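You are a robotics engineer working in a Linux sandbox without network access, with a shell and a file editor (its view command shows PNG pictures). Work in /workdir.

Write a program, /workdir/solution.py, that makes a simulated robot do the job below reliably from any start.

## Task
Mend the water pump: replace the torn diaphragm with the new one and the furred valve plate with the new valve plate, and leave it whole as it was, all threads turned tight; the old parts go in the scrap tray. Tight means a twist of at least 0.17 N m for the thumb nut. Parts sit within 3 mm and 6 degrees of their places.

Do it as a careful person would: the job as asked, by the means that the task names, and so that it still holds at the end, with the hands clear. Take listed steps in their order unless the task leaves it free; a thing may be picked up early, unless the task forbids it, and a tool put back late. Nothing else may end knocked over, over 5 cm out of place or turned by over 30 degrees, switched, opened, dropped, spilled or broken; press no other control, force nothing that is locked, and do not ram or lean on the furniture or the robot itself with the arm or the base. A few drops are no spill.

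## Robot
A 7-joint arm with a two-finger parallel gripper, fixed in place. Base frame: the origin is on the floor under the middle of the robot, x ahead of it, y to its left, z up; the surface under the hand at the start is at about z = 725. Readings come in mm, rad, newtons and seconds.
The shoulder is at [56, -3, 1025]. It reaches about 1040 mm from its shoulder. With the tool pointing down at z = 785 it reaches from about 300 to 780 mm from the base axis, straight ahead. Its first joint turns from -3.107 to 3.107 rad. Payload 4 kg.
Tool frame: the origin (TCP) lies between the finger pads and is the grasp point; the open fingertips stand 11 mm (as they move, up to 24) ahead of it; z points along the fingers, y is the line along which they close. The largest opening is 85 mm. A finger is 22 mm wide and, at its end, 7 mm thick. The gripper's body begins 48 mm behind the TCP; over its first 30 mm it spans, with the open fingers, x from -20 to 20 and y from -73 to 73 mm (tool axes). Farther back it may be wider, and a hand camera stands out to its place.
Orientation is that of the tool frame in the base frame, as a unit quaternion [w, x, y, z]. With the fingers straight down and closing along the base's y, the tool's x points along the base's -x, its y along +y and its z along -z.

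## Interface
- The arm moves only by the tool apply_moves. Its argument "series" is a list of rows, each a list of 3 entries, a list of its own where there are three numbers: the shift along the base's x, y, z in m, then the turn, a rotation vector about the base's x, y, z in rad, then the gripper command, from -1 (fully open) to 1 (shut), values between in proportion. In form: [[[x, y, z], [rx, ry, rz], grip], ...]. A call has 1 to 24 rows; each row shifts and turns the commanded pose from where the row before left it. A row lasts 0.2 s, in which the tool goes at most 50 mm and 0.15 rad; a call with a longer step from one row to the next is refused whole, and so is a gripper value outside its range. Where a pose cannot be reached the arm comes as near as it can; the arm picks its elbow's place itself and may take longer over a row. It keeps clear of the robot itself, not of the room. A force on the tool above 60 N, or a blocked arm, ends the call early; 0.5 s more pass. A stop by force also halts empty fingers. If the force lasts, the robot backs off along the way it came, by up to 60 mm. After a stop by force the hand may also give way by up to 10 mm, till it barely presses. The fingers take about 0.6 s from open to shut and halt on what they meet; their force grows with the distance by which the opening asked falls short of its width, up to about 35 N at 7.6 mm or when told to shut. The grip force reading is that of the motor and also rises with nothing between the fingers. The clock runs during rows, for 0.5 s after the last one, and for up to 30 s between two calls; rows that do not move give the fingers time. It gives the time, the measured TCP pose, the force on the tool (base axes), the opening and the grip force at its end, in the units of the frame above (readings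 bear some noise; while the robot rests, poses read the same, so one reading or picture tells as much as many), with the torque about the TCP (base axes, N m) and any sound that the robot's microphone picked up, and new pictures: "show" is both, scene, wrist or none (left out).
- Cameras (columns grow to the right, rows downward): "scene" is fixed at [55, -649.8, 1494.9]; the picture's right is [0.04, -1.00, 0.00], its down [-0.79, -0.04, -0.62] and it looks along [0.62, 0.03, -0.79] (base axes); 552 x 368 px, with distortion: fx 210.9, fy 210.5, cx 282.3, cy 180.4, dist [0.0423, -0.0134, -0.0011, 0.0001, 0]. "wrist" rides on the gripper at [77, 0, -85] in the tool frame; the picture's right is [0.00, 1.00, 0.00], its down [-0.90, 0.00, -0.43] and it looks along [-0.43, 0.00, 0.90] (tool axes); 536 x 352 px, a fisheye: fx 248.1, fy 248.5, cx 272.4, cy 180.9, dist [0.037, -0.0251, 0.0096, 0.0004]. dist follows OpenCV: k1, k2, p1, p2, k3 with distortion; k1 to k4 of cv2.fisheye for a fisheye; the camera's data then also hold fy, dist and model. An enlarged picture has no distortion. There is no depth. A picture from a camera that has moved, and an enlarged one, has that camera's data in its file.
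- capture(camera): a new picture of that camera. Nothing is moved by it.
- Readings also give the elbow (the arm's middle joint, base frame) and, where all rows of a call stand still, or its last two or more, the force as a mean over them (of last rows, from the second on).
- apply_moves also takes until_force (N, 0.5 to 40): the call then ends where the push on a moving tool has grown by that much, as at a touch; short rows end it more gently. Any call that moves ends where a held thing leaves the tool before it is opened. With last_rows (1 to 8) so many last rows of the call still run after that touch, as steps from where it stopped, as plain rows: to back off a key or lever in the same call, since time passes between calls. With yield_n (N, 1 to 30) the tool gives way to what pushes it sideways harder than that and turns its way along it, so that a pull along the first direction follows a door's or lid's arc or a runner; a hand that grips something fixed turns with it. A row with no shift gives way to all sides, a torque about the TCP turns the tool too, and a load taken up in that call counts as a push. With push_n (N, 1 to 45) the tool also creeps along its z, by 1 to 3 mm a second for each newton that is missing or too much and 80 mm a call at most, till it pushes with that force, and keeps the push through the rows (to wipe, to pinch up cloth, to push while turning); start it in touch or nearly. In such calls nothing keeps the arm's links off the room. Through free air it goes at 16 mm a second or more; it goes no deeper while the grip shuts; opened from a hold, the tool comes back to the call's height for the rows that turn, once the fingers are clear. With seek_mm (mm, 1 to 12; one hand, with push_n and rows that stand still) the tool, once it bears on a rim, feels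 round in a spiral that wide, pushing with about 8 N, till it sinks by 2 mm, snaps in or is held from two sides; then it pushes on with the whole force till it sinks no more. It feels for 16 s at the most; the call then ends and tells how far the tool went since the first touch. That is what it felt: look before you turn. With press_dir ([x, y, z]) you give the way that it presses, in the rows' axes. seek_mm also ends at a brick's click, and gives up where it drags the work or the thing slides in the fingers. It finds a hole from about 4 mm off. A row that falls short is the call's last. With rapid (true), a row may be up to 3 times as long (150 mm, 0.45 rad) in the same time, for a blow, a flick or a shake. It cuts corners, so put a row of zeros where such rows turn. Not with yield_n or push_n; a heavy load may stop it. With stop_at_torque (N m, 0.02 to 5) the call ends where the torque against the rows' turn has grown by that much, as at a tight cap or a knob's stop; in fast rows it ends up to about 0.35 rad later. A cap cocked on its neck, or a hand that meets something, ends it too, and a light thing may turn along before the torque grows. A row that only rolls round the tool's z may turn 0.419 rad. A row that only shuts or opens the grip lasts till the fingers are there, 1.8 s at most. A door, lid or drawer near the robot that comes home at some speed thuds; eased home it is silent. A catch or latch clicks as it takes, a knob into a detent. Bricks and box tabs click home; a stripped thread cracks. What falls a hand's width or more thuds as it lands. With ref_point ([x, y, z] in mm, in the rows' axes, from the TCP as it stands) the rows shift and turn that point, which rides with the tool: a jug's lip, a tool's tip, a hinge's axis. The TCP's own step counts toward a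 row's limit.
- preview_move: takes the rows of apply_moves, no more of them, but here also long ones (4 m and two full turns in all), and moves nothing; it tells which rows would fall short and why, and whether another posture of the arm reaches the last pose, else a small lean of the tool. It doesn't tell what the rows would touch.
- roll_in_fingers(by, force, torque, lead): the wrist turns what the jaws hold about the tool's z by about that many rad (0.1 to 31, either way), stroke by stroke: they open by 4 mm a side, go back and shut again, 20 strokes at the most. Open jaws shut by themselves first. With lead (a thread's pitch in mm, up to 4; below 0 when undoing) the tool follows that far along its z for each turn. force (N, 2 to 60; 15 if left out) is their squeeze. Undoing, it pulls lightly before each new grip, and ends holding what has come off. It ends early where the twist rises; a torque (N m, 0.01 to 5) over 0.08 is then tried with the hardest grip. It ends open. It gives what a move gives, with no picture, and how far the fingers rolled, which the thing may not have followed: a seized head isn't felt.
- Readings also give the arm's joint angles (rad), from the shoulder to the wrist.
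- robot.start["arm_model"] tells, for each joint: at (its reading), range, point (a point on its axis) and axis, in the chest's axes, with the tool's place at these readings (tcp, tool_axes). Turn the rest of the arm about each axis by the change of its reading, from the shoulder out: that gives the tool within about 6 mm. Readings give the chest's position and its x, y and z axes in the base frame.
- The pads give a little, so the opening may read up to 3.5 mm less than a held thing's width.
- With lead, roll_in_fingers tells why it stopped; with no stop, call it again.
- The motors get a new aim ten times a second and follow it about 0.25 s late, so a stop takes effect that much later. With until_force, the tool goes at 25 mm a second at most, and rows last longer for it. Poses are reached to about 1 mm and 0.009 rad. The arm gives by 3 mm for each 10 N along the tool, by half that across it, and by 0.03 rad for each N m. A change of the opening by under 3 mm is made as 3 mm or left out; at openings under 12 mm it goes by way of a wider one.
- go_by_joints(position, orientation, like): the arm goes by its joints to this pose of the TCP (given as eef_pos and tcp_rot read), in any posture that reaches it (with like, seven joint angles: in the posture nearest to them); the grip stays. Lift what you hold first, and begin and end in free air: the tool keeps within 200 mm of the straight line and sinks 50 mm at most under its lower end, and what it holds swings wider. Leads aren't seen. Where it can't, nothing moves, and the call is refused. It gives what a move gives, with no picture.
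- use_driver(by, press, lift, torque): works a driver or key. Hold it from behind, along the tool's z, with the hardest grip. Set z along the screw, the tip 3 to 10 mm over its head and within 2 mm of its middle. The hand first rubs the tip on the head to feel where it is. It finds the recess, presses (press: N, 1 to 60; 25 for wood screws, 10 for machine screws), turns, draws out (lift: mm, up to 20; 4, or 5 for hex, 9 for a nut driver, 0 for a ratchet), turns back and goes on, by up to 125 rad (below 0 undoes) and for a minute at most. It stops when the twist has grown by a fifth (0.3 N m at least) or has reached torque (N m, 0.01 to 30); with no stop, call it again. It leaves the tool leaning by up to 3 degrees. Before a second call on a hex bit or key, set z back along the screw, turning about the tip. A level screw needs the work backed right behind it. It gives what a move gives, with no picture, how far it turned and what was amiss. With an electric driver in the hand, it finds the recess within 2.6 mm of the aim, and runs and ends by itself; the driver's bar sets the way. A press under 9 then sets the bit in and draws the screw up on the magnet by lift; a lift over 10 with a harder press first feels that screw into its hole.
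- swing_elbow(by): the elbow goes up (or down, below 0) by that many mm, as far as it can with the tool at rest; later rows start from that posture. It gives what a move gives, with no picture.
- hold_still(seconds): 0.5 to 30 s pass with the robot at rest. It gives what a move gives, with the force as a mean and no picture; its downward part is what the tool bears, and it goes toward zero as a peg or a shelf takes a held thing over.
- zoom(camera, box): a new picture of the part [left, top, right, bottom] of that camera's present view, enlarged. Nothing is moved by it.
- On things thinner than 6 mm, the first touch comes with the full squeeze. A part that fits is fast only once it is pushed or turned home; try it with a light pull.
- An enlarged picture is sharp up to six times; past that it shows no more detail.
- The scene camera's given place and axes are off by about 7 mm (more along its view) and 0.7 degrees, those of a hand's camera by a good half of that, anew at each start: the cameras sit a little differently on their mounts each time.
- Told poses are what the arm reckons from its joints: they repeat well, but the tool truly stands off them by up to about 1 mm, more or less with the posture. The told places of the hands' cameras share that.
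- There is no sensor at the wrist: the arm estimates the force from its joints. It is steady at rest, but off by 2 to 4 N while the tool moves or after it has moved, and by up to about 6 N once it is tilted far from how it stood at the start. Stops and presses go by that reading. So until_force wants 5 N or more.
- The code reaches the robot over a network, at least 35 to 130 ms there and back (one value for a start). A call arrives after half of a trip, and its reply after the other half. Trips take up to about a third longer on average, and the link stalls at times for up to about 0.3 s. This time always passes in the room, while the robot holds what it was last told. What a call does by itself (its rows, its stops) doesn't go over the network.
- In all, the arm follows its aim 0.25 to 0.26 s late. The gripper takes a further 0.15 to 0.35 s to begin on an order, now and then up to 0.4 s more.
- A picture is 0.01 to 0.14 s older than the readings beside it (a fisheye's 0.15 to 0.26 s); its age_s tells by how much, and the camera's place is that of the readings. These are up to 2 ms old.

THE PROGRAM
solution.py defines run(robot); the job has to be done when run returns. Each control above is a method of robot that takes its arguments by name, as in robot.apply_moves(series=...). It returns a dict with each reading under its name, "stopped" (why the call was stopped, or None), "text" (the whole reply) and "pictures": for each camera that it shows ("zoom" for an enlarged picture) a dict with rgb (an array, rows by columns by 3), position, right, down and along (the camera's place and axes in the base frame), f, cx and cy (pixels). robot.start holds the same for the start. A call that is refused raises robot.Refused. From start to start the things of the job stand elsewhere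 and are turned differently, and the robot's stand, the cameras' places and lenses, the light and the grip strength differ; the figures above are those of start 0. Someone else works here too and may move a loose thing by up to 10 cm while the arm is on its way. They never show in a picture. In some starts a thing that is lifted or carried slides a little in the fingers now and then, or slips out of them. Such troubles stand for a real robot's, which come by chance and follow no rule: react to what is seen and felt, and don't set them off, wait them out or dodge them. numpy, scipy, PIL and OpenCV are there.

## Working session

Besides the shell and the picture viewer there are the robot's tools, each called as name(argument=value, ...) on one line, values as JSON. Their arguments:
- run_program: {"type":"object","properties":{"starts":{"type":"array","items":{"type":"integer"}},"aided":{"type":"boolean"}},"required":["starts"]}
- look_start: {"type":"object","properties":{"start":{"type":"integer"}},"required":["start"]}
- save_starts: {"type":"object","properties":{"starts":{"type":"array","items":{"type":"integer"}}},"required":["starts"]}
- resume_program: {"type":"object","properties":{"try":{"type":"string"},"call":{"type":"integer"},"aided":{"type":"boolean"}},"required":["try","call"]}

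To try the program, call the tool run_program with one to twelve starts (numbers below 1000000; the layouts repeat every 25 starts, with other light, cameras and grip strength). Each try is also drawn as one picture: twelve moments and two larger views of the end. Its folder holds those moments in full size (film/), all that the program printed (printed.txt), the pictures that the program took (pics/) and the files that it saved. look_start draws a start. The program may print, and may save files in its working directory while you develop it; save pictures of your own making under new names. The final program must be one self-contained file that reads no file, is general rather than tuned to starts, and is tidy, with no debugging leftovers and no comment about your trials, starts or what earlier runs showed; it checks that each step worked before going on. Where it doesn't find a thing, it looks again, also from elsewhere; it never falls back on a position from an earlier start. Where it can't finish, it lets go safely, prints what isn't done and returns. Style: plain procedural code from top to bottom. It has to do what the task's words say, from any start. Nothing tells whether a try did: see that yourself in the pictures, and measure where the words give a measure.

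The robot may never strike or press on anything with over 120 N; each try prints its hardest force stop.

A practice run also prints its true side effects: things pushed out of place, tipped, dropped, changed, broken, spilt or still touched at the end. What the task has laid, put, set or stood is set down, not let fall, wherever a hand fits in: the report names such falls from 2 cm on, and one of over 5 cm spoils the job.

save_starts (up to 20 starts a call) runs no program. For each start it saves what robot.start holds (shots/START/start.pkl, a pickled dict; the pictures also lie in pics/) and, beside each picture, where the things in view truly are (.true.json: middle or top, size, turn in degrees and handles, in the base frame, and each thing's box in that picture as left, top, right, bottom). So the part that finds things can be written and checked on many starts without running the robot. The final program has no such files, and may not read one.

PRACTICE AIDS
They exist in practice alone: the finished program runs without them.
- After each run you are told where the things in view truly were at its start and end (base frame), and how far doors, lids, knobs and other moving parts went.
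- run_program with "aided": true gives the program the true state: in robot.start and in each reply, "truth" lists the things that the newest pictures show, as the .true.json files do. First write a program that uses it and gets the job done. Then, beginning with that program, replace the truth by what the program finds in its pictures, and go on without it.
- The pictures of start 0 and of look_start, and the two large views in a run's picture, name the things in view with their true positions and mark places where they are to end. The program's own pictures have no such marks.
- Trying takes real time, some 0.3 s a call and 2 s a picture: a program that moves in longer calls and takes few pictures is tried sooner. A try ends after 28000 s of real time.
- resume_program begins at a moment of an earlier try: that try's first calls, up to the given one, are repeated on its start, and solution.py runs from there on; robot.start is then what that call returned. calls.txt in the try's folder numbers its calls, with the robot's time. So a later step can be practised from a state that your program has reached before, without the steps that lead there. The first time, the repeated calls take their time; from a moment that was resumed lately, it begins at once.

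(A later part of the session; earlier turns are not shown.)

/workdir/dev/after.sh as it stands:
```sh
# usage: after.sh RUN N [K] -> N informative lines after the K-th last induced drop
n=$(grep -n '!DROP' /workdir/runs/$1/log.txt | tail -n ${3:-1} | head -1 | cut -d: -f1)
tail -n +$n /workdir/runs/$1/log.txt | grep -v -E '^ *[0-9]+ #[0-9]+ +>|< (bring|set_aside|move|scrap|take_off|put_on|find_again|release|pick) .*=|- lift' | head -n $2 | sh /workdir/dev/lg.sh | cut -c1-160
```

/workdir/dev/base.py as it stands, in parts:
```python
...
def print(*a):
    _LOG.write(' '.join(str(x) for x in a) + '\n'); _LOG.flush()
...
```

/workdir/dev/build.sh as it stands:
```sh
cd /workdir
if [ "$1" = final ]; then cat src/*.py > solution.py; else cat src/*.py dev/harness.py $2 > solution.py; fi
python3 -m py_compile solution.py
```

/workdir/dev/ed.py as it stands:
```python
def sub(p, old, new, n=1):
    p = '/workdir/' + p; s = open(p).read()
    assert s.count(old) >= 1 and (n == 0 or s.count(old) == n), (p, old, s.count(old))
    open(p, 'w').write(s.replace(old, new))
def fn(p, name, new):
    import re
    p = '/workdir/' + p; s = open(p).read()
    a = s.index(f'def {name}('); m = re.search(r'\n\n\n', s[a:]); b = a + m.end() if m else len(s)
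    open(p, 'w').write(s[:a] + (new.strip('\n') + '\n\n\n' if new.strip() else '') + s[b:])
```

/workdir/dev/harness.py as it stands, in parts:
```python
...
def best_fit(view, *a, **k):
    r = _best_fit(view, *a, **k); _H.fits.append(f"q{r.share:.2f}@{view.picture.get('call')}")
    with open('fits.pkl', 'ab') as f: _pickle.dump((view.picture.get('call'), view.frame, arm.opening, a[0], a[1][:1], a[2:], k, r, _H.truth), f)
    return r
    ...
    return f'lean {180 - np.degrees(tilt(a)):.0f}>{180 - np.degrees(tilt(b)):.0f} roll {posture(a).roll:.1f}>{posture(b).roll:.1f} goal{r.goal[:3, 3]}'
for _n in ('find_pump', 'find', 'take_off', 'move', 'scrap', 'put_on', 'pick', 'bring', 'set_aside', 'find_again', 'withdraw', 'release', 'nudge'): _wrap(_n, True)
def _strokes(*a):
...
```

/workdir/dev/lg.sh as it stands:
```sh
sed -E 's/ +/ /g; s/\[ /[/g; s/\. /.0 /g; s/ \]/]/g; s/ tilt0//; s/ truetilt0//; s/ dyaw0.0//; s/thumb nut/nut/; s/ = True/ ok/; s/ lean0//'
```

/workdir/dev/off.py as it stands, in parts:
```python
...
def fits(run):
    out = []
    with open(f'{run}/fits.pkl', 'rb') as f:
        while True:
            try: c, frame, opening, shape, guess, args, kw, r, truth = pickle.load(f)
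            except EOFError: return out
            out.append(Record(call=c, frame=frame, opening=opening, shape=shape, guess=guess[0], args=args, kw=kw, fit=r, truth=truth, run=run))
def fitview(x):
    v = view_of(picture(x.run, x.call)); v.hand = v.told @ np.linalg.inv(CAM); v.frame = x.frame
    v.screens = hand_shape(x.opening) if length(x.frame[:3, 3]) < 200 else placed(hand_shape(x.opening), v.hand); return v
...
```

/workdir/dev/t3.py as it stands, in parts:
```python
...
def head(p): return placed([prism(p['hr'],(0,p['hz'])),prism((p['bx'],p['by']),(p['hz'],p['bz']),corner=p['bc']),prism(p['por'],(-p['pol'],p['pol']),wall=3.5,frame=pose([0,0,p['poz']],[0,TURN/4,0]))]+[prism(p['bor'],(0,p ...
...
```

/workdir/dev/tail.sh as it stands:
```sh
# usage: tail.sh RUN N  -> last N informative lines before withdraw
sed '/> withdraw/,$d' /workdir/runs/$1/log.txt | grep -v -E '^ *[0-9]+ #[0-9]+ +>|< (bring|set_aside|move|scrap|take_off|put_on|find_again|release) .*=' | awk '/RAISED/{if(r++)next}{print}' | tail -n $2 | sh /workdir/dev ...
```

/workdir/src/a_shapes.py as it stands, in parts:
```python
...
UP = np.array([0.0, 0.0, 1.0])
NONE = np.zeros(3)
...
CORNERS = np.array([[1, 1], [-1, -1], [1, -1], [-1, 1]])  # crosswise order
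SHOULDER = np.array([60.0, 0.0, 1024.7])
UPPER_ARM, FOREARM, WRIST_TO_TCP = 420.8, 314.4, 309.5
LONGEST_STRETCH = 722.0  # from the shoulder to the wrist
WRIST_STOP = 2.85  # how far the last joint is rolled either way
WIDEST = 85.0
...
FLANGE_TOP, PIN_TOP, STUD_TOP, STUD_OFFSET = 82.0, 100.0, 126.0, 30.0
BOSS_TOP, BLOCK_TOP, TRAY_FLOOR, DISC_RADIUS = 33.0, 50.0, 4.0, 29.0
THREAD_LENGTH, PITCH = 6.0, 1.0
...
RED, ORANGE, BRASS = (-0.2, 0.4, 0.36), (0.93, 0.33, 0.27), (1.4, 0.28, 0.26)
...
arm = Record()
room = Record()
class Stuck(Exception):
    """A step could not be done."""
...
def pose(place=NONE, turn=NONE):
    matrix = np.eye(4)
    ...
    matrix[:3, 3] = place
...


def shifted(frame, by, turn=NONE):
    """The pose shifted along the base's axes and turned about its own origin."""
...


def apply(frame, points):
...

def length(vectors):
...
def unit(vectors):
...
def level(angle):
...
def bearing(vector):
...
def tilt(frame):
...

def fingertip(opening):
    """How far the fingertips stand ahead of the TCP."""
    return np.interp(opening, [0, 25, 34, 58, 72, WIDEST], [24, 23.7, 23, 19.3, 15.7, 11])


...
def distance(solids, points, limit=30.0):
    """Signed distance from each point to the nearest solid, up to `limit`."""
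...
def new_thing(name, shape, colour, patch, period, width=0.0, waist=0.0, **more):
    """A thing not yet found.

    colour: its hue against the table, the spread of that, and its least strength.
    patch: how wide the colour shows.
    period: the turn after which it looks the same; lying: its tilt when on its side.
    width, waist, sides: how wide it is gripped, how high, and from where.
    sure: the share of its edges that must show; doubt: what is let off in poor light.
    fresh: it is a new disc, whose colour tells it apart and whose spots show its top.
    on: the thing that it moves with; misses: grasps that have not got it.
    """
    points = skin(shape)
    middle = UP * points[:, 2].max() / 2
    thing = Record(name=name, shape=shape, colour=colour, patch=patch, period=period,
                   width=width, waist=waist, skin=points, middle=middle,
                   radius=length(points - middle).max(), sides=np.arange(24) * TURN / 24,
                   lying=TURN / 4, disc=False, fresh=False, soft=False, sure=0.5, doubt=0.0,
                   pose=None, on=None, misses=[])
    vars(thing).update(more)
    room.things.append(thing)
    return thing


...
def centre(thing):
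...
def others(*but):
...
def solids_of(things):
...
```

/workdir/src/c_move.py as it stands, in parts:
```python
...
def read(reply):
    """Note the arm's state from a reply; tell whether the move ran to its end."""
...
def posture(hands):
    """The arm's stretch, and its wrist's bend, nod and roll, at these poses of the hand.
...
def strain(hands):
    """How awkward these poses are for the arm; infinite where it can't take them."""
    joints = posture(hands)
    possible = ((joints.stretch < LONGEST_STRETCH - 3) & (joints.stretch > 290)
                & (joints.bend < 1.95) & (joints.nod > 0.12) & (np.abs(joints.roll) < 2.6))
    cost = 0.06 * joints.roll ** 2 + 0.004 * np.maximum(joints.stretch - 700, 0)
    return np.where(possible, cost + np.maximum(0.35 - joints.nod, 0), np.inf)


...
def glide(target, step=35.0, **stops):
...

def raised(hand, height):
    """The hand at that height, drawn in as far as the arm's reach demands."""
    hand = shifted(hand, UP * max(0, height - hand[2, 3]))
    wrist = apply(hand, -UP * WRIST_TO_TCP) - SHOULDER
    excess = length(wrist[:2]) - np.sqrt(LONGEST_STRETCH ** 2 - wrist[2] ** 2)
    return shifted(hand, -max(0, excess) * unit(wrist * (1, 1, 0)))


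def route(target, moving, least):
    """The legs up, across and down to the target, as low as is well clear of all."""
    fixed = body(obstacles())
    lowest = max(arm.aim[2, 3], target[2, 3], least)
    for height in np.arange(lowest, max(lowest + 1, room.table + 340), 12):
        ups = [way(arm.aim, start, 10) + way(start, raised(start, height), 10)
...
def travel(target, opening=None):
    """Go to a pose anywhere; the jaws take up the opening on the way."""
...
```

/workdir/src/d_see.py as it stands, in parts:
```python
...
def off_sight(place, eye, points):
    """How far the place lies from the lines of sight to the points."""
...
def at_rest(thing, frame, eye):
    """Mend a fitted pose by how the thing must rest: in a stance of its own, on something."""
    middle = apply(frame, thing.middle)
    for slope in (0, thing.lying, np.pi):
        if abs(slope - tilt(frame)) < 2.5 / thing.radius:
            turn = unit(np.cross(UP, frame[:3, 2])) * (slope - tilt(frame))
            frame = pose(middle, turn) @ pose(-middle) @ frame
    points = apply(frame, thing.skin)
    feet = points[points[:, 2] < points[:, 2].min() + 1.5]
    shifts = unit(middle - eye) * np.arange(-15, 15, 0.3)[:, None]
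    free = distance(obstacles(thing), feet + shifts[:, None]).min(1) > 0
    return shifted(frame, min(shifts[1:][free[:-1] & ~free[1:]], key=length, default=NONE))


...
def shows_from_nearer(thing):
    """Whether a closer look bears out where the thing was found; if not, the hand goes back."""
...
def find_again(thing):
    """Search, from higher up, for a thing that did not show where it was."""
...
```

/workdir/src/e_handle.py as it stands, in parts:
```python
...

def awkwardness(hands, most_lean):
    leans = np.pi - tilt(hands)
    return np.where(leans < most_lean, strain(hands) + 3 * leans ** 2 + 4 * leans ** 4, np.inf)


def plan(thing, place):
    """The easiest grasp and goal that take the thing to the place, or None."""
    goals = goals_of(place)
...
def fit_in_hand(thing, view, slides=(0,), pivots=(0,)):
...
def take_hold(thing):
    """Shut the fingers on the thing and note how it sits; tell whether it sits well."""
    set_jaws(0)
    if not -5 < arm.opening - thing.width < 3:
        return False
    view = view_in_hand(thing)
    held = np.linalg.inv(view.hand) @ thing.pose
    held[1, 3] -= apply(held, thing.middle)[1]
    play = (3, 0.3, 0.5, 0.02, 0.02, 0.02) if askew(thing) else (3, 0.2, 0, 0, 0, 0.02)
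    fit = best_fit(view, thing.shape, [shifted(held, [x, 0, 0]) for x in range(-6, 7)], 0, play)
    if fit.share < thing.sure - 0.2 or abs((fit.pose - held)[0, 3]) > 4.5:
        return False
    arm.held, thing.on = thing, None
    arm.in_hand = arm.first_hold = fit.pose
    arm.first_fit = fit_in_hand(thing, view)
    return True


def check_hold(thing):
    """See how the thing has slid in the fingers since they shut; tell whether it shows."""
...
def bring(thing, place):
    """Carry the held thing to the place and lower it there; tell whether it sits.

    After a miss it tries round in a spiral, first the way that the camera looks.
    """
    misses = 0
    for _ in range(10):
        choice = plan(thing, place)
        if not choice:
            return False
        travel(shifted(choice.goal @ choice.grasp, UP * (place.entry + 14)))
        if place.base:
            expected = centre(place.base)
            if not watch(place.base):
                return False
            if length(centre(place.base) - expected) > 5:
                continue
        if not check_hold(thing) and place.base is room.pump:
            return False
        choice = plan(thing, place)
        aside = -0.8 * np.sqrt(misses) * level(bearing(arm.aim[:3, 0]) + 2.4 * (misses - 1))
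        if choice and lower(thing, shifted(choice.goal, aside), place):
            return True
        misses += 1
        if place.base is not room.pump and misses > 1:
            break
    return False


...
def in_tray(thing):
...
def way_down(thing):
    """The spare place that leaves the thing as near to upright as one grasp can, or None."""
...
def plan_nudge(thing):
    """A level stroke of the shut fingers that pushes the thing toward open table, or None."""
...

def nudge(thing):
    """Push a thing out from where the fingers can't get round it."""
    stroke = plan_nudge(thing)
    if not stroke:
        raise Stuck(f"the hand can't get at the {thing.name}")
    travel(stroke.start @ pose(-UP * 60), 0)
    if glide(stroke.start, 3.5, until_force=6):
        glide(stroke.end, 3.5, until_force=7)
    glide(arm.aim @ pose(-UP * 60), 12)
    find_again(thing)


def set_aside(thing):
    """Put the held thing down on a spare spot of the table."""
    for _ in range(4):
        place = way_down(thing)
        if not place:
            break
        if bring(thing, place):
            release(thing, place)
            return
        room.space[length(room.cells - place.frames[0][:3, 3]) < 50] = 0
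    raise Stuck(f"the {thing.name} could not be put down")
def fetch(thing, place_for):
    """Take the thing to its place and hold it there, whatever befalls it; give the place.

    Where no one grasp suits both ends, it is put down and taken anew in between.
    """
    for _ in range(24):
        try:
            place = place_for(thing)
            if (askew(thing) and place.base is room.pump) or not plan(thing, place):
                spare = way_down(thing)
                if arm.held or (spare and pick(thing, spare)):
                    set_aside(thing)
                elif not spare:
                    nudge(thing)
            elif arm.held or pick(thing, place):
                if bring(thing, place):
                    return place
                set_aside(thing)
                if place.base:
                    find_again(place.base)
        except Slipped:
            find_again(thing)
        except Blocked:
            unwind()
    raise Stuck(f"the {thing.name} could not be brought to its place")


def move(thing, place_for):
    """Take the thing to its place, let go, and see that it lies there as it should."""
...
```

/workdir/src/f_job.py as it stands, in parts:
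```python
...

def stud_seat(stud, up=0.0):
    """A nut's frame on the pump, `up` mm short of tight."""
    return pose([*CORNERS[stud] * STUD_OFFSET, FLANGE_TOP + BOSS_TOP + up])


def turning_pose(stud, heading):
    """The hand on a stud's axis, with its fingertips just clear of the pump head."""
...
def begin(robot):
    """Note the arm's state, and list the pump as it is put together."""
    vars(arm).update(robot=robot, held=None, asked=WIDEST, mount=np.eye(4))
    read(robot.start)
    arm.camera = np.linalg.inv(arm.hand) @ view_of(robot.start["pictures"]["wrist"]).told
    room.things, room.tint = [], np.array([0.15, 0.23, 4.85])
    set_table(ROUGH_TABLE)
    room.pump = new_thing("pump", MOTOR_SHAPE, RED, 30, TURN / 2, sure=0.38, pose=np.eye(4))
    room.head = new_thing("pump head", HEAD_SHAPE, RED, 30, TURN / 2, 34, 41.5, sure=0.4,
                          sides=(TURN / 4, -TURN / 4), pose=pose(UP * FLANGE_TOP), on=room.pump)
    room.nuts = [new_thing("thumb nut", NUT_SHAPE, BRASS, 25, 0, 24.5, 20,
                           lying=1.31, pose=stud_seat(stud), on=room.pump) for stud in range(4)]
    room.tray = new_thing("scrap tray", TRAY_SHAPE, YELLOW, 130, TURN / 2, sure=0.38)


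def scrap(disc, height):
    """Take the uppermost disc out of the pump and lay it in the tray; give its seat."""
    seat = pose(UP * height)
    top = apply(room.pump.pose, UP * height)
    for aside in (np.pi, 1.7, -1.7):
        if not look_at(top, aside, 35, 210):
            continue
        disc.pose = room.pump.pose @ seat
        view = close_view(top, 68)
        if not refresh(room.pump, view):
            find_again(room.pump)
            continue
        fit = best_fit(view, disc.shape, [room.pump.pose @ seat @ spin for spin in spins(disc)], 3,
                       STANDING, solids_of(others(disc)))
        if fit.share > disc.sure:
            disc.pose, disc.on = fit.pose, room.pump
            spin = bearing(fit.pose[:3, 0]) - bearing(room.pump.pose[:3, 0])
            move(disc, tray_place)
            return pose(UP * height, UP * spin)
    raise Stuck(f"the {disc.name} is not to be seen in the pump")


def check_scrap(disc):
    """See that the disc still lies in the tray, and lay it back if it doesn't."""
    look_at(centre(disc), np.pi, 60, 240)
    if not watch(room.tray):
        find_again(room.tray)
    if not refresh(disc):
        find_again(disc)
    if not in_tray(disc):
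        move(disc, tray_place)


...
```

```bash
cd /workdir && grep -c '!DROP' runs/021_*/log.txt | sed 's/runs.021_start//; s/.log.txt//' | tr '\n' ' '; echo; python3 dev/t19.py 021 | tail -6; echo == 151; sh dev/tail.sh 021_start151 7 150; echo == 152; sh dev/tail.sh 021_start152 12 200
```

```text
150:7 151:4 152:2 153:7 154:7 155:2 156:6 157:7 159:6 160:4 
1 28 [-0.5  -0.28 -0.02 -0.58 -0.33 -0.91 -0.71 -0.19 -0.59 -1.02 -0.15 -0.8   0.13 -0.31  0.26 -1.   -0.15 -0.31]
  sd [0.91 0.48 1.71 0.92 0.38 1.41 1.16 0.51 1.65 1.01 0.45 1.63 0.39 0.5  0.25 1.09 0.34 1.6 ]
0 6 [-0.11  0.22  0.48 -0.26  0.29 -0.52 -0.54 -0.1  -0.02 -0.84  0.02 -0.9   0.44  0.05  0.45 -0.83  0.06 -0.35]
  sd [0.4  0.23 0.24 0.4  0.25 0.24 0.3  0.3  0.21 0.47 0.44 0.38 0.32 0.61 0.2  0.37 0.23 0.29]
first tries by stud [(0, 8, np.float64(0.75)), (1, 6, np.float64(1.0)), (2, 6, np.float64(0.83)), (3, 6, np.float64(0.83))]
by start {150: '.....', 151: '.', 153: 'x....', 154: '.', 156: 'xx..x.x.x.', 157: '....', 159: '....', 160: '....'}
== 151
 1090 #531 !SOUND heard thud
 1103 #535 < tighten RAISED Slipped('a nut fell off its stud') hand[364.2 -491.6 882.1] j7=-1.75/-2.27 w=0.0
 1108 #539 - fits_at nut [271.4 -403.7 737.3] True = [fit0.80 fit0.70 fit0.58] q0.69@539 .80 .51 .70 .58 
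 1114 #541 - refresh nut ok at[264.0 -399.6 733.2] tilt180 err[-1.0 0.4 -3.8] truetilt180 q0.85@541 
 1114 #541 - shows_from_nearer nut ok at[264.0 -399.6 733.2] tilt180 err[-1.0 0.4 -3.8] truetilt180 q0.85@541 
 1114 #541 < find nut [364.4 -492.1 858.1] True = at[264.0 -399.6 733.2] tilt180 err[-1.0 0.4 -3.8] truetilt180 11s
 1114 #541 - plan nut slope0 NONE 0s
== 152
 398 #169 - lower nut ok at[414.1 -320.4 737.7] err[0.1 -0.4 -0.3] hand[419.2 -328.8 766.8] lean44 j7=-0.41/-0.20 w=24.5 F[-1.2,0.6,0.4]z766.8 
 400 #172 - refresh nut ok at[413.5 -320.8 737.4] err[-0.5 0.2 0.4] q0.54@172 
 400 #172 - sits nut ok at[413.5 -320.8 737.4] err[-0.5 0.2 0.4] 
 402 #173 !SHORT row 1 (row 1: joint 6 at its end (1 is at the shoulder); short by 14.0 mm and 0.0 rad) [-0.887, 1.384, -0.239, 0.459, 0.038, 2.054, -0.293]
 402 #174 !SHORT row 1 (row 1: joint 6 at its end (1 is at the shoulder); short by 11.0 mm and 0.017 rad) [-0.864, 1.314, -0.086, 0.51, -0.093, 2.051, -0.255]
 402 #174 !UNWIND hand[428.2 -347.1 827.9] lean43 j7=-0.26/-0.23 w=32.3
 403 #175 !SHORT row 1 (row 1: joint 6 at its end (1 is at the shoulder); short by 9.0 mm and 0.017 rad) [-0.876, 1.269, -0.133, 0.545, -0.061, 2.054, -0.272]
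 404 #176 !SHORT row 1 (row 1: joint 6 at its end (1 is at the shoulder); short by 20.0 mm and 0.017 rad) [-0.88, 1.243, -0.133, 0.555, -0.065, 2.054, -0.278]
 404 #176 !UNWIND hand[426.1 -346.5 861.9] lean42 j7=-0.28/-0.23 w=32.3
 405 #177 !SHORT row 1 (row 1: joint 6 at its end (1 is at the shoulder); short by 17.0 mm and 0.017 rad) [-0.892, 1.215, -0.175, 0.578, -0.038, 2.053, -0.293]
 406 #178 !SHORT row 1 (row 1: joint 6 at its end (1 is at the shoulder); short by 26.0 mm and 0.0 rad) [-0.894, 1.199, -0.175, 0.586, -0.038, 2.053, -0.291]
 406 #178 < unscrew RAISED Blocked("the arm's way is blocked") hand[424.3 -345.2 881.9] lean41 j7=-0.29/-0.23 w=32.3
```

```bash
cd /workdir && echo == 154; sh dev/after.sh 021_start154 26; echo == 155; sh dev/after.sh 021_start155 14
```

```text
== 154
 1232 #536 !DROP nut row 4/27 at[164.3 -518.4 793.1] tilt79 err[19.3 -3.4 57.1] truetilt76 pump [257.6 -497.9 788.3]
 1237 #540 - fits_at nut [145.1 -516.3 737.5] True = [fit0.60 fit0.55] q0.32@540 .33 .60 .55 .37 
 1243 #542 - refresh nut ok at[143.9 -515.7 735.9] tilt75 err[-1.1 -0.7 -0.1] truetilt76 q0.62@542 
 1243 #542 - shows_from_nearer nut ok at[143.9 -515.7 735.9] tilt75 err[-1.1 -0.7 -0.1] truetilt76 q0.62@542 
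 1243 #542 < find nut [164.3 -518.4 793.1] True = at[143.9 -515.7 735.9] tilt75 err[-1.1 -0.7 -0.1] truetilt76 11s
 1243 #542 - plan nut slope0 lean 35>40 roll 2.5>-0.1 goal[385.1 -371.3 725.0] 0s
 1248 #544 - refresh nut ok at[143.8 -515.7 735.6] tilt75 err[-1.2 -0.7 -0.4] truetilt76 q0.65@544 
 1248 #544 - plan nut slope0 lean 30>45 roll 2.4>0.4 goal[385.1 -371.3 725.0] 0s
 1256 #551 - take_hold nut ok at[143.8 -515.7 735.6] tilt75 err[-1.2 -0.7 -0.4] truetilt76 hand[124.3 -530.6 753.4] lean30 j7=2.02/2.37 w=24.4 q0.71@551 q0.71@5
 1263 #554 !SHORT row 11 (row 11: joint 6 at its end (1 is at the shoulder); short by 14.0 mm and 0.07 rad) [-0.672, 1.101, 0.134, 0.651, 0.206, 2.054, 0.576]
 1264 #555 !SHORT row 1 (row 1: joint 6 at its end (1 is at the shoulder); short by 17.0 mm and 0.0 rad) [-0.6, 1.098, 0.377, 0.658, 0.051, 2.049, 0.668]
 1264 #555 !UNWIND hand[384.1 -380.8 935.4] lean42 j7=0.67/0.53 w=24.4
 1265 #556 !SHORT row 1 (row 1: joint 6 at its end (1 is at the shoulder); short by 21.0 mm and 0.017 rad) [-0.6, 1.089, 0.377, 0.654, 0.054, 2.054, 0.667]
 1266 #557 !SHORT row 1 (row 1: joint 6 at its end (1 is at the shoulder); short by 29.0 mm and 0.0 rad) [-0.59, 1.08, 0.412, 0.661, 0.033, 2.053, 0.681]
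 1266 #557 !UNWIND hand[384.0 -380.7 945.7] lean41 j7=0.68/0.53 w=24.4
 1266 #558 !SHORT row 1 (row 1: joint 6 at its end (1 is at the shoulder); short by 29.0 mm and 0.0 rad) [-0.592, 1.077, 0.412, 0.658, 0.035, 2.059, 0.684]
 1267 #559 !SHORT row 1 (row 1: joint 6 at its end (1 is at the shoulder); short by 21.0 mm and 0.0 rad) [-0.585, 1.063, 0.412, 0.668, 0.044, 2.053, 0.689]
 1267 #559 !UNWIND hand[383.1 -380.9 954.1] lean41 j7=0.69/0.54 w=24.4
 1268 #560 !SHORT row 1 (row 1: joint 6 at its end (1 is at the shoulder); short by 24.0 mm and 0.017 rad) [-0.585, 1.049, 0.412, 0.67, 0.042, 2.053, 0.689]
 1271 #561 - plan nut slope0 lean 0>45 roll 0.0>0.4 goal[385.1 -371.3 725.0] 0s
 1273 #562 !SHORT row 6 (row 6: joint 6 at its end (1 is at the shoulder); short by 2.0 mm and 0.052 rad) [-0.571, 0.784, 0.379, 0.787, 0.056, 2.047, 0.466]
 1274 #563 !SHORT row 1 (row 1: joint 6 at its end (1 is at the shoulder); short by 3.0 mm and 0.105 rad) [-0.536, 0.794, 0.48, 0.784, 0.003, 2.054, 0.518]
 1274 #563 !UNWIND hand[370.8 -354.4 1065.5] lean31 j7=0.52/0.33 w=24.4
 1279 #566 !SHORT row 6 (row 6: joint 6 at its end (1 is at the shoulder); short by 6.0 mm and 0.157 rad) [-0.581, 0.784, 0.326, 0.785, 0.091, 2.051, 0.463]
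 1279 #566 !UNWIND hand[371.9 -352.9 1064.6] lean31 j7=0.46/0.34 w=24.4
 1285 #569 !SHORT row 6 (row 6: joint 6 at its end (1 is at the shoulder); short by 4.0 mm and 0.14 rad) [-0.548, 0.791, 0.438, 0.782, 0.023, 2.054, 0.49]
== 155
 737 #271 !DROP torn diaphragm row 13/16 at[197.8 -795.1 805.7] err[-2.2 -2.1 71.7] dyaw0.3 pump [398.9 -570.2 789.4]
 741 #275 - fits_at torn diaphragm [198.8 -795.2 731.3] True = [fit0.87 fit0.84 fit0.86 fit0.79] q0.87@275 .84 .71 .86 .79 13s
 751 #277 - refresh torn diaphragm ok at[198.7 -794.3 735.3] err[-1.3 -1.3 1.3] q0.85@277 
 751 #277 - shows_from_nearer torn diaphragm ok at[198.7 -794.3 735.3] err[-1.3 -1.3 1.3] q0.85@277 
 751 #277 < find torn diaphragm [197.8 -795.1 805.7] True = at[198.7 -794.3 735.3] err[-1.3 -1.3 1.3] 22s
 754 #279 - refresh torn diaphragm = False at[198.7 -794.3 735.3] err[-28.3 12.7 1.3] dyaw1.0 q0.21@279 
 758 #283 - fits_at torn diaphragm [226.3 -810.2 731.3] True = [fit0.87 fit0.85 fit0.86 fit0.62] q0.87@283 .85 .73 .86 .62 13s
 769 #285 - refresh torn diaphragm ok at[225.6 -808.2 735.3] err[-1.4 -1.2 1.3] dyaw0.1 q0.87@285 
 769 #285 - shows_from_nearer torn diaphragm ok at[225.6 -808.2 735.3] err[-1.4 -1.2 1.3] dyaw0.1 q0.87@285 6s
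 769 #285 < find torn diaphragm [198.7 -794.3 735.3] True = at[225.6 -808.2 735.3] err[-1.4 -1.2 1.3] dyaw0.1 22s
 769 #285 - plan torn diaphragm slope0 NONE 3s
 769 #285 < nudge RAISED Stuck("the hand can't get at the torn diaphragm") hand[281.7 -755.6 887.3] lean23 j7=-0.72/-0.69 w=85.2
 778 #286 < withdraw = 
 778 #286 END 1252s real
```

```bash
cd /workdir && sh dev/after.sh 021_start151 32 | cut -c1-150
```

```text
 1044 #496 !DROP nut row 9/11 at[364.1 -490.9 878.2] err[0.1 0.1 20.2] pump [364.1 -533.6 788.1]
 1047 #500 - fits_at nut [383.9 -523.7 737.3] True = [fit0.83 fit0.85 fit0.78 fit0.75] q0.00@500 .83 .85 .00 .21 .44 .00 .39 .45 .00 .78 .75 .00 .41 .
 1057 #503 - refresh nut ok at[362.8 -491.9 852.3] err[-1.2 -0.9 -5.7] q0.73@503 
 1057 #503 - shows_from_nearer nut ok at[362.8 -491.9 852.3] err[-1.2 -0.9 -5.7] q0.73@503 6s
 1057 #503 < find nut [364.1 -490.9 878.2] True = at[362.8 -491.9 852.3] err[-1.2 -0.9 -5.7] 20s
 1061 #505 - refresh nut ok at[361.7 -488.8 852.5] err[-2.3 2.2 -5.5] q0.64@505 
 1064 #508 - refresh nut ok at[362.4 -489.0 852.8] err[-1.6 2.0 -5.2] q0.62@508 
 1071 #516 - take_hold nut ok at[362.4 -489.0 852.8] err[-1.6 2.0 -5.2] hand[362.1 -488.8 876.0] lean1 j7=0.25/0.15 w=24.9 q0.52@516 q0.65@516 
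 1072 #517 - plan nut slope0 lean 1>0 roll 0.1>-0.0 goal[364.3 -491.1 846.0] 0s
 1075 #520 - refresh pump ok at[364.2 -533.9 788.1] err[0.2 0.1 0.1] dyaw-0.2 q0.69@520 
 1075 #521 - check_hold nut ok at[363.9 -491.2 877.6] tilt1 err[-2.1 2.8 -5.4] q0.74@521 
 1075 #521 - plan nut slope0 lean 1>1 roll -0.0>-0.0 goal[364.4 -491.5 846.1] 0s
 1083 #528 - lower nut ok at[364.4 -492.1 858.1] err[-2.6 2.9 -4.9] truetilt1 hand[364.9 -492.6 881.1] lean1 j7=0.08/-0.04 w=24.9 F[0.0,-1.3,3.1]z881.
 1090 #531 !SOUND heard thud
 1103 #535 < tighten RAISED Slipped('a nut fell off its stud') hand[364.2 -491.6 882.1] j7=-1.75/-2.27 w=0.0
 1108 #539 - fits_at nut [271.4 -403.7 737.3] True = [fit0.80 fit0.70 fit0.58] q0.69@539 .80 .51 .70 .58 
 1114 #541 - refresh nut ok at[264.0 -399.6 733.2] tilt180 err[-1.0 0.4 -3.8] truetilt180 q0.85@541 
 1114 #541 - shows_from_nearer nut ok at[264.0 -399.6 733.2] tilt180 err[-1.0 0.4 -3.8] truetilt180 q0.85@541 
 1114 #541 < find nut [364.4 -492.1 858.1] True = at[264.0 -399.6 733.2] tilt180 err[-1.0 0.4 -3.8] truetilt180 11s
 1114 #541 - plan nut slope0 NONE 0s
 1114 #541 < nudge RAISED Stuck("the hand can't get at the nut") hand[229.6 -370.8 912.8] j7=1.37/1.16 w=84.7
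 1126 #542 < withdraw = 6s
 1126 #542 END 1687s real
```

```bash
cd /workdir && cat > dev/t24.py <<'EOF'
exec(open('/workdir/dev/off.py').read())
import re
def vec(l, key):
    m = re.search(key + r'\[([^\]]*)\]', l); return np.array(m.group(1).split(), float) if m else np.full(3, np.nan)
rows = []
for run in sorted(sum([glob.glob(f'runs/{k}_*') for k in sys.argv[1:]], [])):
    L = open(run + '/log.txt').read().split('\n'); X = fits(run); last = {}
    table = float(re.search(r'table (\d+\.\d)', '\n'.join(L)).group(1))
    for l in L:
        if 'take_hold thumb' in l: last = l
        if 'check_hold thumb' in l and ' tilt0' in last:
            c0, c1 = (int(re.search(r'@(\d+)', s).group(1)) for s in (last, l))
            a, b = [x for x in X if x.call == c0][:2]; c = [x for x in X if x.call == c1][-1]
            m = [apply(x.fit.pose, UP * 12.5) for x in (a, b, c)]
            def e(s):
                at = vec(s, ' at'); o = unit(at[:2] - (60, 0)); er = vec(s, ' err'); return [er[:2] @ o, er[2]]
            rows.append([vec(last, ' at')[2] > 800, vec(l, ' at')[2] > 800, table - 725, *m[0], *(m[1] - m[0]), *(m[2] - m[1]), *e(last), *e(l), *[np.degrees(x.fit.pose[0, 2]) for x in (a, b, c)]])
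A = np.array(rows, float)
print('table | in hand xyz | free-fixed xyz | check-first xyz | err take out,z | err check out,z | tilts')
for k in ((0, 1), (1, 0)):
    B = A[(A[:, 0] == k[0]) & (A[:, 1] == k[1])]; print(k, len(B), np.nanmedian(B[:, 2:], 0)); print('     sd', 1.48 * np.nanmedian(np.abs(B[:, 2:] - np.nanmedian(B[:, 2:], 0)), 0))
EOF
python3 dev/t24.py 019 020; python3 dev/t24.py 021
```

```text
table | in hand xyz | free-fixed xyz | check-first xyz | err take out,z | err check out,z | tilts
(0, 1) 100 [ 0.1  -0.31 -0.09 23.67 -0.14 -0.01  0.18 -0.26  0.    0.24 -0.38 -0.6  -0.89 -0.3  -0.01  0.34 -0.54]
     sd [0.3  0.43 0.18 0.42 0.19 0.05 0.31 0.14 0.05 0.23 0.4  0.3  0.53 0.59 0.17 0.42 0.33]
(1, 0) 86 [ 0.1   0.05 -0.04 23.74 -0.62 -0.02  0.85  0.01 -0.02 -0.12  0.12  0.6  -0.07  0.7   0.    0.2   0.14]
     sd [0.3  0.56 0.14 0.3  0.23 0.05 0.34 0.2  0.04 0.24 0.61 0.44 0.74 0.67 0.15 0.52 0.59]
table | in hand xyz | free-fixed xyz | check-first xyz | err take out,z | err check out,z | tilts
(0, 1) 31 [ 0.3  -0.26 -0.04 23.69  0.11 -0.01 -0.21 -0.26 -0.03  0.25 -0.44 -0.5  -0.6  -0.3   0.04  0.66 -0.06]
     sd [0.15 0.51 0.07 0.45 0.17 0.04 0.24 0.1  0.05 0.15 0.49 0.3  0.34 0.59 0.15 0.35 0.25]
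(1, 0) 33 [ 0.1   0.11 -0.01 23.82 -0.35 -0.01  0.4   0.06  0.01 -0.13  0.46  0.6   0.04  0.6  -0.01  0.81  0.58]
     sd [0.3  0.63 0.14 0.47 0.17 0.05 0.32 0.12 0.06 0.15 0.53 0.59 0.57 1.04 0.15 0.54 0.35]
```

```bash
cd /workdir && cat > dev/t25.py <<'EOF'
import re, glob, sys, numpy as np
np.set_printoptions(precision=2, suppress=True, linewidth=200)
def vec(l, key):
    m = re.search(key + r'\[([^\]]*)\]', l); return np.array(m.group(1).split(), float) if m else np.full(3, np.nan)
D = {}
for run in sorted(sum([glob.glob(f'runs/{k}_*') for k in sys.argv[1:]], [])):
    L = open(run + '/log.txt').read().split('\n')
    for l in L:
        if 'refresh pump ' in l and 'head' not in l: p = l
        m = re.search(r'- lower (\D+?)  *= (\w+)', l)
        if m and vec(l, ' at')[2] > 800:
            at = vec(l, ' at'); o = at[:2] - (60, 0); o /= np.linalg.norm(o); R = np.array([[o[0], o[1], 0], [-o[1], o[0], 0], [0, 0, 1]])
            D.setdefault((m.group(1), m.group(2)), []).append([*(R @ (vec(l, ' err') - vec(p, ' err'))), l.count('F['), at[2] - vec(p, ' at')[2] + 63])
for k in sorted(D): A = np.array(D[k]); print(k, len(A), 'rel err', np.nanmedian(A[:, :3], 0), 'touches', np.bincount(A[:, 3].astype(int)), 'height', np.percentile(A[:, 4], [0, 10, 50, 90, 100]))
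EOF
python3 dev/t25.py 019 020; python3 dev/t25.py 021
```

```text
('new diaphragm', 'True') 22 rel err [-0.2  -0.13 -0.35] touches [ 1 20  0  1] height [ 86.3   86.4   86.65  87.1  100.9 ]
('new valve plate', 'True') 22 rel err [-0.22  0.01 -0.5 ] touches [ 0 22] height [97.1 97.3 97.5 98.  98.1]
('pump head', 'True') 22 rel err [-0.1  -0.48 -0.3 ] touches [ 0 22] height [106.4 106.4 106.7 107.2 107.2]
('thumb nut', 'False') 14 rel err [-1.3  -0.25 -0.85] touches [ 0  0 14] height [152.   152.33 152.85 153.44 153.6 ]
('thumb nut', 'True') 86 rel err [-0.78  0.08 -0.2 ] touches [ 6 71  9] height [132.   132.45 132.9  135.15 135.6 ]
('new diaphragm', 'True') 8 rel err [-0.45 -0.23 -0.4 ] touches [0 8] height [86.2  86.41 86.6  86.93 87.  ]
('new valve plate', 'True') 8 rel err [-0.25 -0.18 -0.45] touches [0 8] height [96.9  97.04 97.55 98.2  98.2 ]
('pump head', 'True') 8 rel err [-0.07 -0.22 -0.75] touches [0 8] height [105.8  105.87 106.25 106.5  106.5 ]
('thumb nut', 'False') 6 rel err [-1.23 -0.04 -0.75] touches [0 0 6] height [152.2 152.2 152.5 153.4 153.5]
('thumb nut', 'True') 28 rel err [-0.84  0.11 -0.1 ] touches [ 2 25  1] height [131.8  132.44 133.   133.53 133.7 ]
```

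```bash
cd /workdir && python3 - <<'EOF'
exec(open('dev/ed.py').read())
sub('src/e_handle.py', '''        aside = -0.8 * np.sqrt(misses) * level(bearing(arm.aim[:3, 0]) + 2.4 * (misses - 1))
''', '''        aside = 0.8 * np.sqrt(misses) * level(2.4 * misses) - thing.offset * arm.aim[:3, 0]
''')
sub('src/e_handle.py', "After a miss it tries round in a spiral, first the way that the camera looks.", "After each miss it looks again, and tries a step farther along a spiral.")
sub('src/a_shapes.py', '''    width, waist, sides: how wide it is gripped, how high, and from where.
''', '''    width, waist, sides: how wide it is gripped, how high, and from where.
    offset: how much nearer to the camera its foot hangs in the fingers than it seems to.
''')
sub('src/a_shapes.py', "                   pose=None, on=None, misses=[])", "                   offset=0.0, pose=None, on=None, misses=[])")
sub('src/f_job.py', '''BRASS, 25, 0, 24.5, 20,
                           lying=1.31, pose''', '''BRASS, 25, 0, 24.5, 20, offset=0.7,
                           lying=1.31, pose''')

# rising with a leaning hand
fn('src/c_move.py', 'raised', '''
def raised(hand, height):
    """The hand at that height, drawn in and set upright as far as the arm's joints demand."""
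    hand = shifted(hand, UP * max(0, height - hand[2, 3]))
    for _ in range(20):
        wrist = apply(hand, -UP * WRIST_TO_TCP) - SHOULDER
        excess = length(wrist[:2]) - np.sqrt(LONGEST_STRETCH ** 2 - wrist[2] ** 2)
        drawn_in = shifted(hand, -max(0, excess) * unit(wrist * (1, 1, 0)))
        if posture(drawn_in).bend < MOST_BEND - 0.1:
            break
        hand = shifted(hand, NONE, 0.1 * np.cross(UP, hand[:3, 2]))
    return drawn_in
''')
sub('src/c_move.py', "& (joints.bend < 1.95) & (joints.nod > 0.12) & (np.abs(joints.roll) < 2.6))", "& (joints.bend < MOST_BEND) & (joints.nod > 0.12) & (np.abs(joints.roll) < 2.6))")
sub('src/a_shapes.py', "WRIST_STOP = 2.85  # how far the last joint is rolled either way", "MOST_BEND, WRIST_STOP = 2.0, 2.85  # how far the wrist is bent, and rolled either way")
fn('src/e_handle.py', 'awkwardness', '''
def awkwardness(hands, most_lean):
    """A cost for leaning, and for the arm's strain at the hands and on the way back from them."""
    leans = np.pi - tilt(hands)
    cost = np.maximum(strain(hands), strain(hands @ pose(-UP * 35)))
    return np.where(leans < most_lean, cost + 3 * leans ** 2 + 4 * leans ** 4, np.inf)
''')

# depth of the held thing
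sub('src/e_handle.py', '''    arm.first_fit = fit_in_hand(thing, view)
    return True
''', '''    arm.first_fit = fit_in_hand(thing, view)
    if arm.first_fit.share > fit.share + 0.08 and abs((arm.first_fit.pose - fit.pose)[2, 3]) > 2:
        arm.in_hand = arm.first_hold = arm.first_fit.pose  # it lay higher or lower than it seemed
    return True
''')

# a nut that has fallen back on a stud
sub('src/d_see.py', '''    points = apply(frame, thing.skin)
    feet =''', '''    if thing.colour is BRASS and tilt(frame) < 0.04 and room.head.on:
        for seat in (room.pump.pose @ stud_seat(stud, THREAD_LENGTH) for stud in range(4)):
            perch = apply(seat, thing.middle)
            if off_sight(perch, eye, middle) < 2.5 and length(perch - middle) < 25:
                return seat
    points = apply(frame, thing.skin)
    feet =''')
fn('src/f_job.py', 'stud_seat', '')
sub('src/a_shapes.py', '''def fingertip(opening):''', '''def stud_seat(stud, up=0.0):
    """A nut's frame on the pump, `up` mm short of tight."""
    return pose([*CORNERS[stud] * STUD_OFFSET, FLANGE_TOP + BOSS_TOP + up])


def fingertip(opening):''')

fn('src/e_handle.py', 'nudge', '''
def nudge(thing):
    """Push a thing out from where the fingers can't get round it."""
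    stroke = plan_nudge(thing)
    if not stroke:
        raise Stuck(f"the hand can't get at the {thing.name}")
    travel(stroke.start @ pose(-UP * 40), 0)
    if glide(stroke.start, 3.5, until_force=6):
        glide(stroke.end, 3.5, until_force=7)
    glide(arm.aim @ pose(-UP * 40), 12)
    find_again(thing)


def make_room(thing):
    """See whether what seems to hem the thing in is still there, and if so push it out."""
    for other in [*others(thing), thing]:
        close = other.on is None and distance(solids_of([other]), centre(thing), 60) < 50
        if close and not shows_from_nearer(other):
            find_again(other)
    if not way_down(thing):
        nudge(thing)
''')
sub('src/e_handle.py', '''                elif not spare:
                    nudge(thing)''', '''                elif not spare:
                    make_room(thing)''')
sub('src/f_job.py', '''def scrap(disc, height):''', '''def lay_in_tray(disc):
    """Lay the disc in the tray; one that has slipped in there out of reach may stay."""
    try:
        move(disc, tray_place)
    except Stuck:
        if arm.held or disc.pose is None or not in_tray(disc):
            raise
        disc.on = room.tray


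def scrap(disc, height):''')
sub('src/f_job.py', "            move(disc, tray_place)\n            return pose", "            lay_in_tray(disc)\n            return pose")
sub('src/f_job.py', "    if not in_tray(disc):\n        move(disc, tray_place)", "    if not in_tray(disc):\n        lay_in_tray(disc)")
sub('dev/harness.py', "'release', 'nudge')", "'release', 'nudge', 'make_room')")
EOF
sh dev/build.sh final; awk 'length > 100 {print FILENAME": "FNR": "length}' src/*.py
python3 - <<'EOF'
exec(open('/workdir/dev/off.py').read())
for x in fits('runs/021_start151'):
    if x.call in (516, 521): print(x.call, round(x.fit.share, 2), apply(x.fit.pose, UP * 12.5))
EOF
cd dev; (OMP_NUM_THREADS=1 python3 t8.py 1 nut 1.31 > /tmp/a.txt &  OMP_NUM_THREADS=1 python3 t8.py 2 nut 3.1416 > /tmp/b.txt; wait); paste /tmp/a.txt /tmp/b.txt; OMP_NUM_THREADS=1 python3 t6.py | cut -c1-200
```

```text
516 0.52 [-0.84  0.03 23.39]
516 0.65 [ 0.41  0.14 20.46]
521 0.74 [ 0.87  0.18 20.07]
0 75>0 | 75>0 | 75>0	0 92>0 | 92>0 | 92>0
1 0 | 75>0 | 0	1 STUCK u137 v71 out735 | 109>0 | 109>0
2 75>0 | 75>0 | 9	2 92>0 | 109>0 | 109>0
3 9 | 0 | 9	3 92>0 | STUCK u-71 v-19 out528 | 109>0
4 9 | 0 | 0	4 92>0 | 109>0 | 109>0
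5 0 | 75>0 | 0	5 109>0 | 92>0 | 92>0
6 0 | 0 | 0	6 109>0 | 92>0 | 109>0
7 75>0 | 0 | 9	7 92>0 | 109>0 | 180>92>0
8 0 | 0 | 75>0	8 109>0 | 109>0 | 109>0
9 75>0 | 75>0 | 9	9 109>0 | 109>0 | 109>0
10 0 | 75>0 | 0	10 109>0 | 92>0 | 109>0
11 0 | 75>0 | 0	11 109>0 | 109>0 | 180>92>0
0 0deg r-0.1>0.1 0.1s | 15deg r-0.5>0.1 0.1s | 0deg r-0.2>0.5 0.6s | 10deg r0.1>-0.0 0.3s
1 0deg r0.8>0.3 0.1s | 0deg r-0.5>0.3 0.1s | 5deg r0.3>0.2 0.5s | 10deg r0.3>0.1 0.3s
2 0deg r-0.1>0.3 0.1s | 0deg r-0.8>0.6 0.1s | 0deg r0.0>-0.1 0.5s | 10deg r0.4>0.5 0.2s
3 0deg r-0.4>0.1 0.1s | 0deg r0.5>-0.2 0.1s | 5deg r0.1>0.0 0.4s | 10deg r0.1>1.1 0.4s
4 0deg r0.3>0.4 0.1s | 5deg r0.4>0.2 0.1s | 0deg r0.1>0.0 0.6s | 10deg r0.5>0.6 0.2s
5 0deg r-0.9>0.2 0.1s | 20deg r0.3>-0.0 0.1s | 10deg r0.3>0.2 0.4s | 20deg r0.4>0.1 0.3s
6 0deg r-0.4>0.4 0.1s | 0deg r-0.1>0.1 0.1s | 5deg r0.4>0.3 0.5s | 10deg r0.5>-0.1 0.3s
7 0deg r0.2>0.1 0.1s | 0deg r-0.3>0.1 0.1s | 0deg r-0.1>0.1 0.5s | 0deg r0.1>0.6 0.2s
8 0deg r-0.9>0.2 0.1s | 0deg r-0.4>0.2 0.1s | 0deg r-0.0>-0.0 0.4s | 0deg r0.2>0.7 0.2s
9 0deg r0.1>0.3 0.1s | 0deg r0.7>0.1 0.1s | 0deg r0.1>-0.0 0.5s | 5deg r0.4>0.5 0.2s
10 0deg r-0.3>0.1 0.1s | 0deg r0.2>-0.1 0.1s | 0deg r-0.1>0.1 0.4s | 0deg r0.1>0.7 0.2s
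11 0deg r-0.5>0.3 0.1s | 5deg r-0.0>0.3 0.1s | 0deg r0.0>-0.1 0.6s | 10deg r0.4>0.5 0.2s
1770
```

```bash
cd /workdir && cat > dev/t26.py <<'EOF'
exec(open('/workdir/dev/off.py').read())
import re
D = {}
for run in sorted(glob.glob('runs/021_*')):
    X = fits(run)
    for l in open(run + '/log.txt'):
        m = re.search(r'take_hold (\D+?) = True.*?@(\d+)', l)
        if m:
            a, b = [x for x in X if x.call == int(m.group(2))][:2]; d = b.fit.share - a.fit.share; dz = (b.fit.pose - a.fit.pose)[2, 3]
            D.setdefault(m.group(1), []).append([d, dz])
            if d > 0.05:
                print(run[-3:], m.group(1), re.search(r'tilt\d+ err\[[^\]]*\]', l).group(0), end=': ')
                if 'diaph' not in m.group(1):
                    v = fitview(a); f = a.fit
                    for k in range(4): f = best_fit(v, a.shape, [f.pose], 0, (0.7, 0.3, 3, 0.01, 0.08, 0.02)); print(round(f.share, 2), (f.pose - a.fit.pose)[[0, 2], 3], end=' ')
                print(round(a.fit.share, 2), round(d, 2), round(dz, 1))
for k, A in D.items(): print(k, len(A), np.percentile(A, [0, 50, 90, 100], axis=0).T.ravel())
EOF
python3 dev/t26.py
```

```text
150 thumb nut tilt0 err[-0.9 -1.1  0.4]: 0.7 [-0.61  0.37] 0.71 [-0.83  0.69] 0.7 [-0.92  0.82] 0.7 [-0.94  0.86] 0.65 0.05 0.4
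150 thumb nut tilt0 err[-2.1  2.1 -4.7]: 0.57 [ 0.57 -2.57] 0.61 [ 1.06 -3.1 ] 0.66 [ 1.81 -3.28] 0.72 [ 2.72 -3.87] 0.5 0.07 -2.6
151 thumb nut tilt0 err[-1.6  2.  -5.2]: 0.65 [ 0.67 -2.94] 0.7 [ 1.4  -3.42] 0.77 [ 2.03 -3.77] 0.78 [ 2.65 -4.17] 0.52 0.14 -2.9
152 thumb nut tilt0 err[-1.5  2.3 -4.6]: 0.55 [ 0.76 -2.92] 0.55 [ 1.67 -3.67] 0.64 [ 2.56 -3.9 ] 0.65 [ 3.11 -4.6 ] 0.49 0.06 -2.9
153 thumb nut tilt0 err[-1.7  2.3 -4.7]: 0.67 [ 1.31 -2.5 ] 0.8 [ 2.4  -3.38] 0.78 [ 2.82 -3.91] 0.79 [ 3.   -4.17] 0.55 0.12 -2.5
154 pump head tilt0 err[-1.1  1.3 -3. ]: 0.51 [ 0.97 -1.94] 0.54 [ 1.21 -2.21] 0.56 [ 1.34 -2.28] 0.57 [ 1.42 -2.3 ] 0.39 0.12 -1.9
154 thumb nut tilt0 err[-0.2  0.8 -0.8]: 0.73 [-0.09 -0.16] 0.72 [-0.13 -0.14] 0.71 [-0.11 -0.16] 0.71 [-0.12 -0.16] 0.68 0.05 -0.2
156 torn diaphragm tilt0 err[-0.4  2.2 -2. ]: 0.41 0.43 -2.4
156 thumb nut tilt0 err[-2.3  2.2 -4.8]: 0.62 [ 1.29 -2.81] 0.79 [ 2.52 -3.7 ] 0.8 [ 3.   -4.36] 0.79 [ 3.14 -4.54] 0.5 0.12 -2.8
157 torn diaphragm tilt29 err[0.3 0.8 0.1]: 0.69 0.07 -1.0
159 torn diaphragm tilt0 err[ 1.   2.  -2.1]: 0.51 0.27 -2.0
thumb nut 109 [-0.05  0.01  0.03  0.14 -2.94  0.07  0.61  1.28]
pump head 27 [-0.03  0.    0.01  0.12 -1.94 -0.02  0.32  0.46]
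furred valve plate 13 [-0.01 -0.    0.    0.01 -0.27 -0.05  0.08  0.1 ]
torn diaphragm 14 [-0.02 -0.01  0.21  0.43 -2.36 -0.4  -0.04  0.01]
new diaphragm 16 [-0.03 -0.    0.01  0.04 -0.76 -0.38 -0.09 -0.07]
new valve plate 16 [-0.01 -0.    0.    0.01 -0.63 -0.23 -0.11  0.05]
```

```bash
cd /workdir && python3 - <<'EOF'
exec(open('dev/ed.py').read())
sub('src/e_handle.py', '''    if arm.first_fit.share > fit.share + 0.08 and abs((arm.first_fit.pose - fit.pose)[2, 3]) > 2:
        arm.in_hand = arm.first_hold = arm.first_fit.pose  # it lay higher or lower than it seemed
''', '''    if arm.first_fit.share > fit.share + 0.03 and abs((arm.first_fit.pose - fit.pose)[2, 3]) > 1.5:
        for _ in range(4):  # it lay higher or lower than it seemed: go by its size instead
            arm.in_hand = arm.first_hold = arm.first_fit.pose
            arm.first_fit = fit_in_hand(thing, view)
''')
EOF
sh dev/build.sh dev dev/x_drop.py
```

```text
(no output)
```

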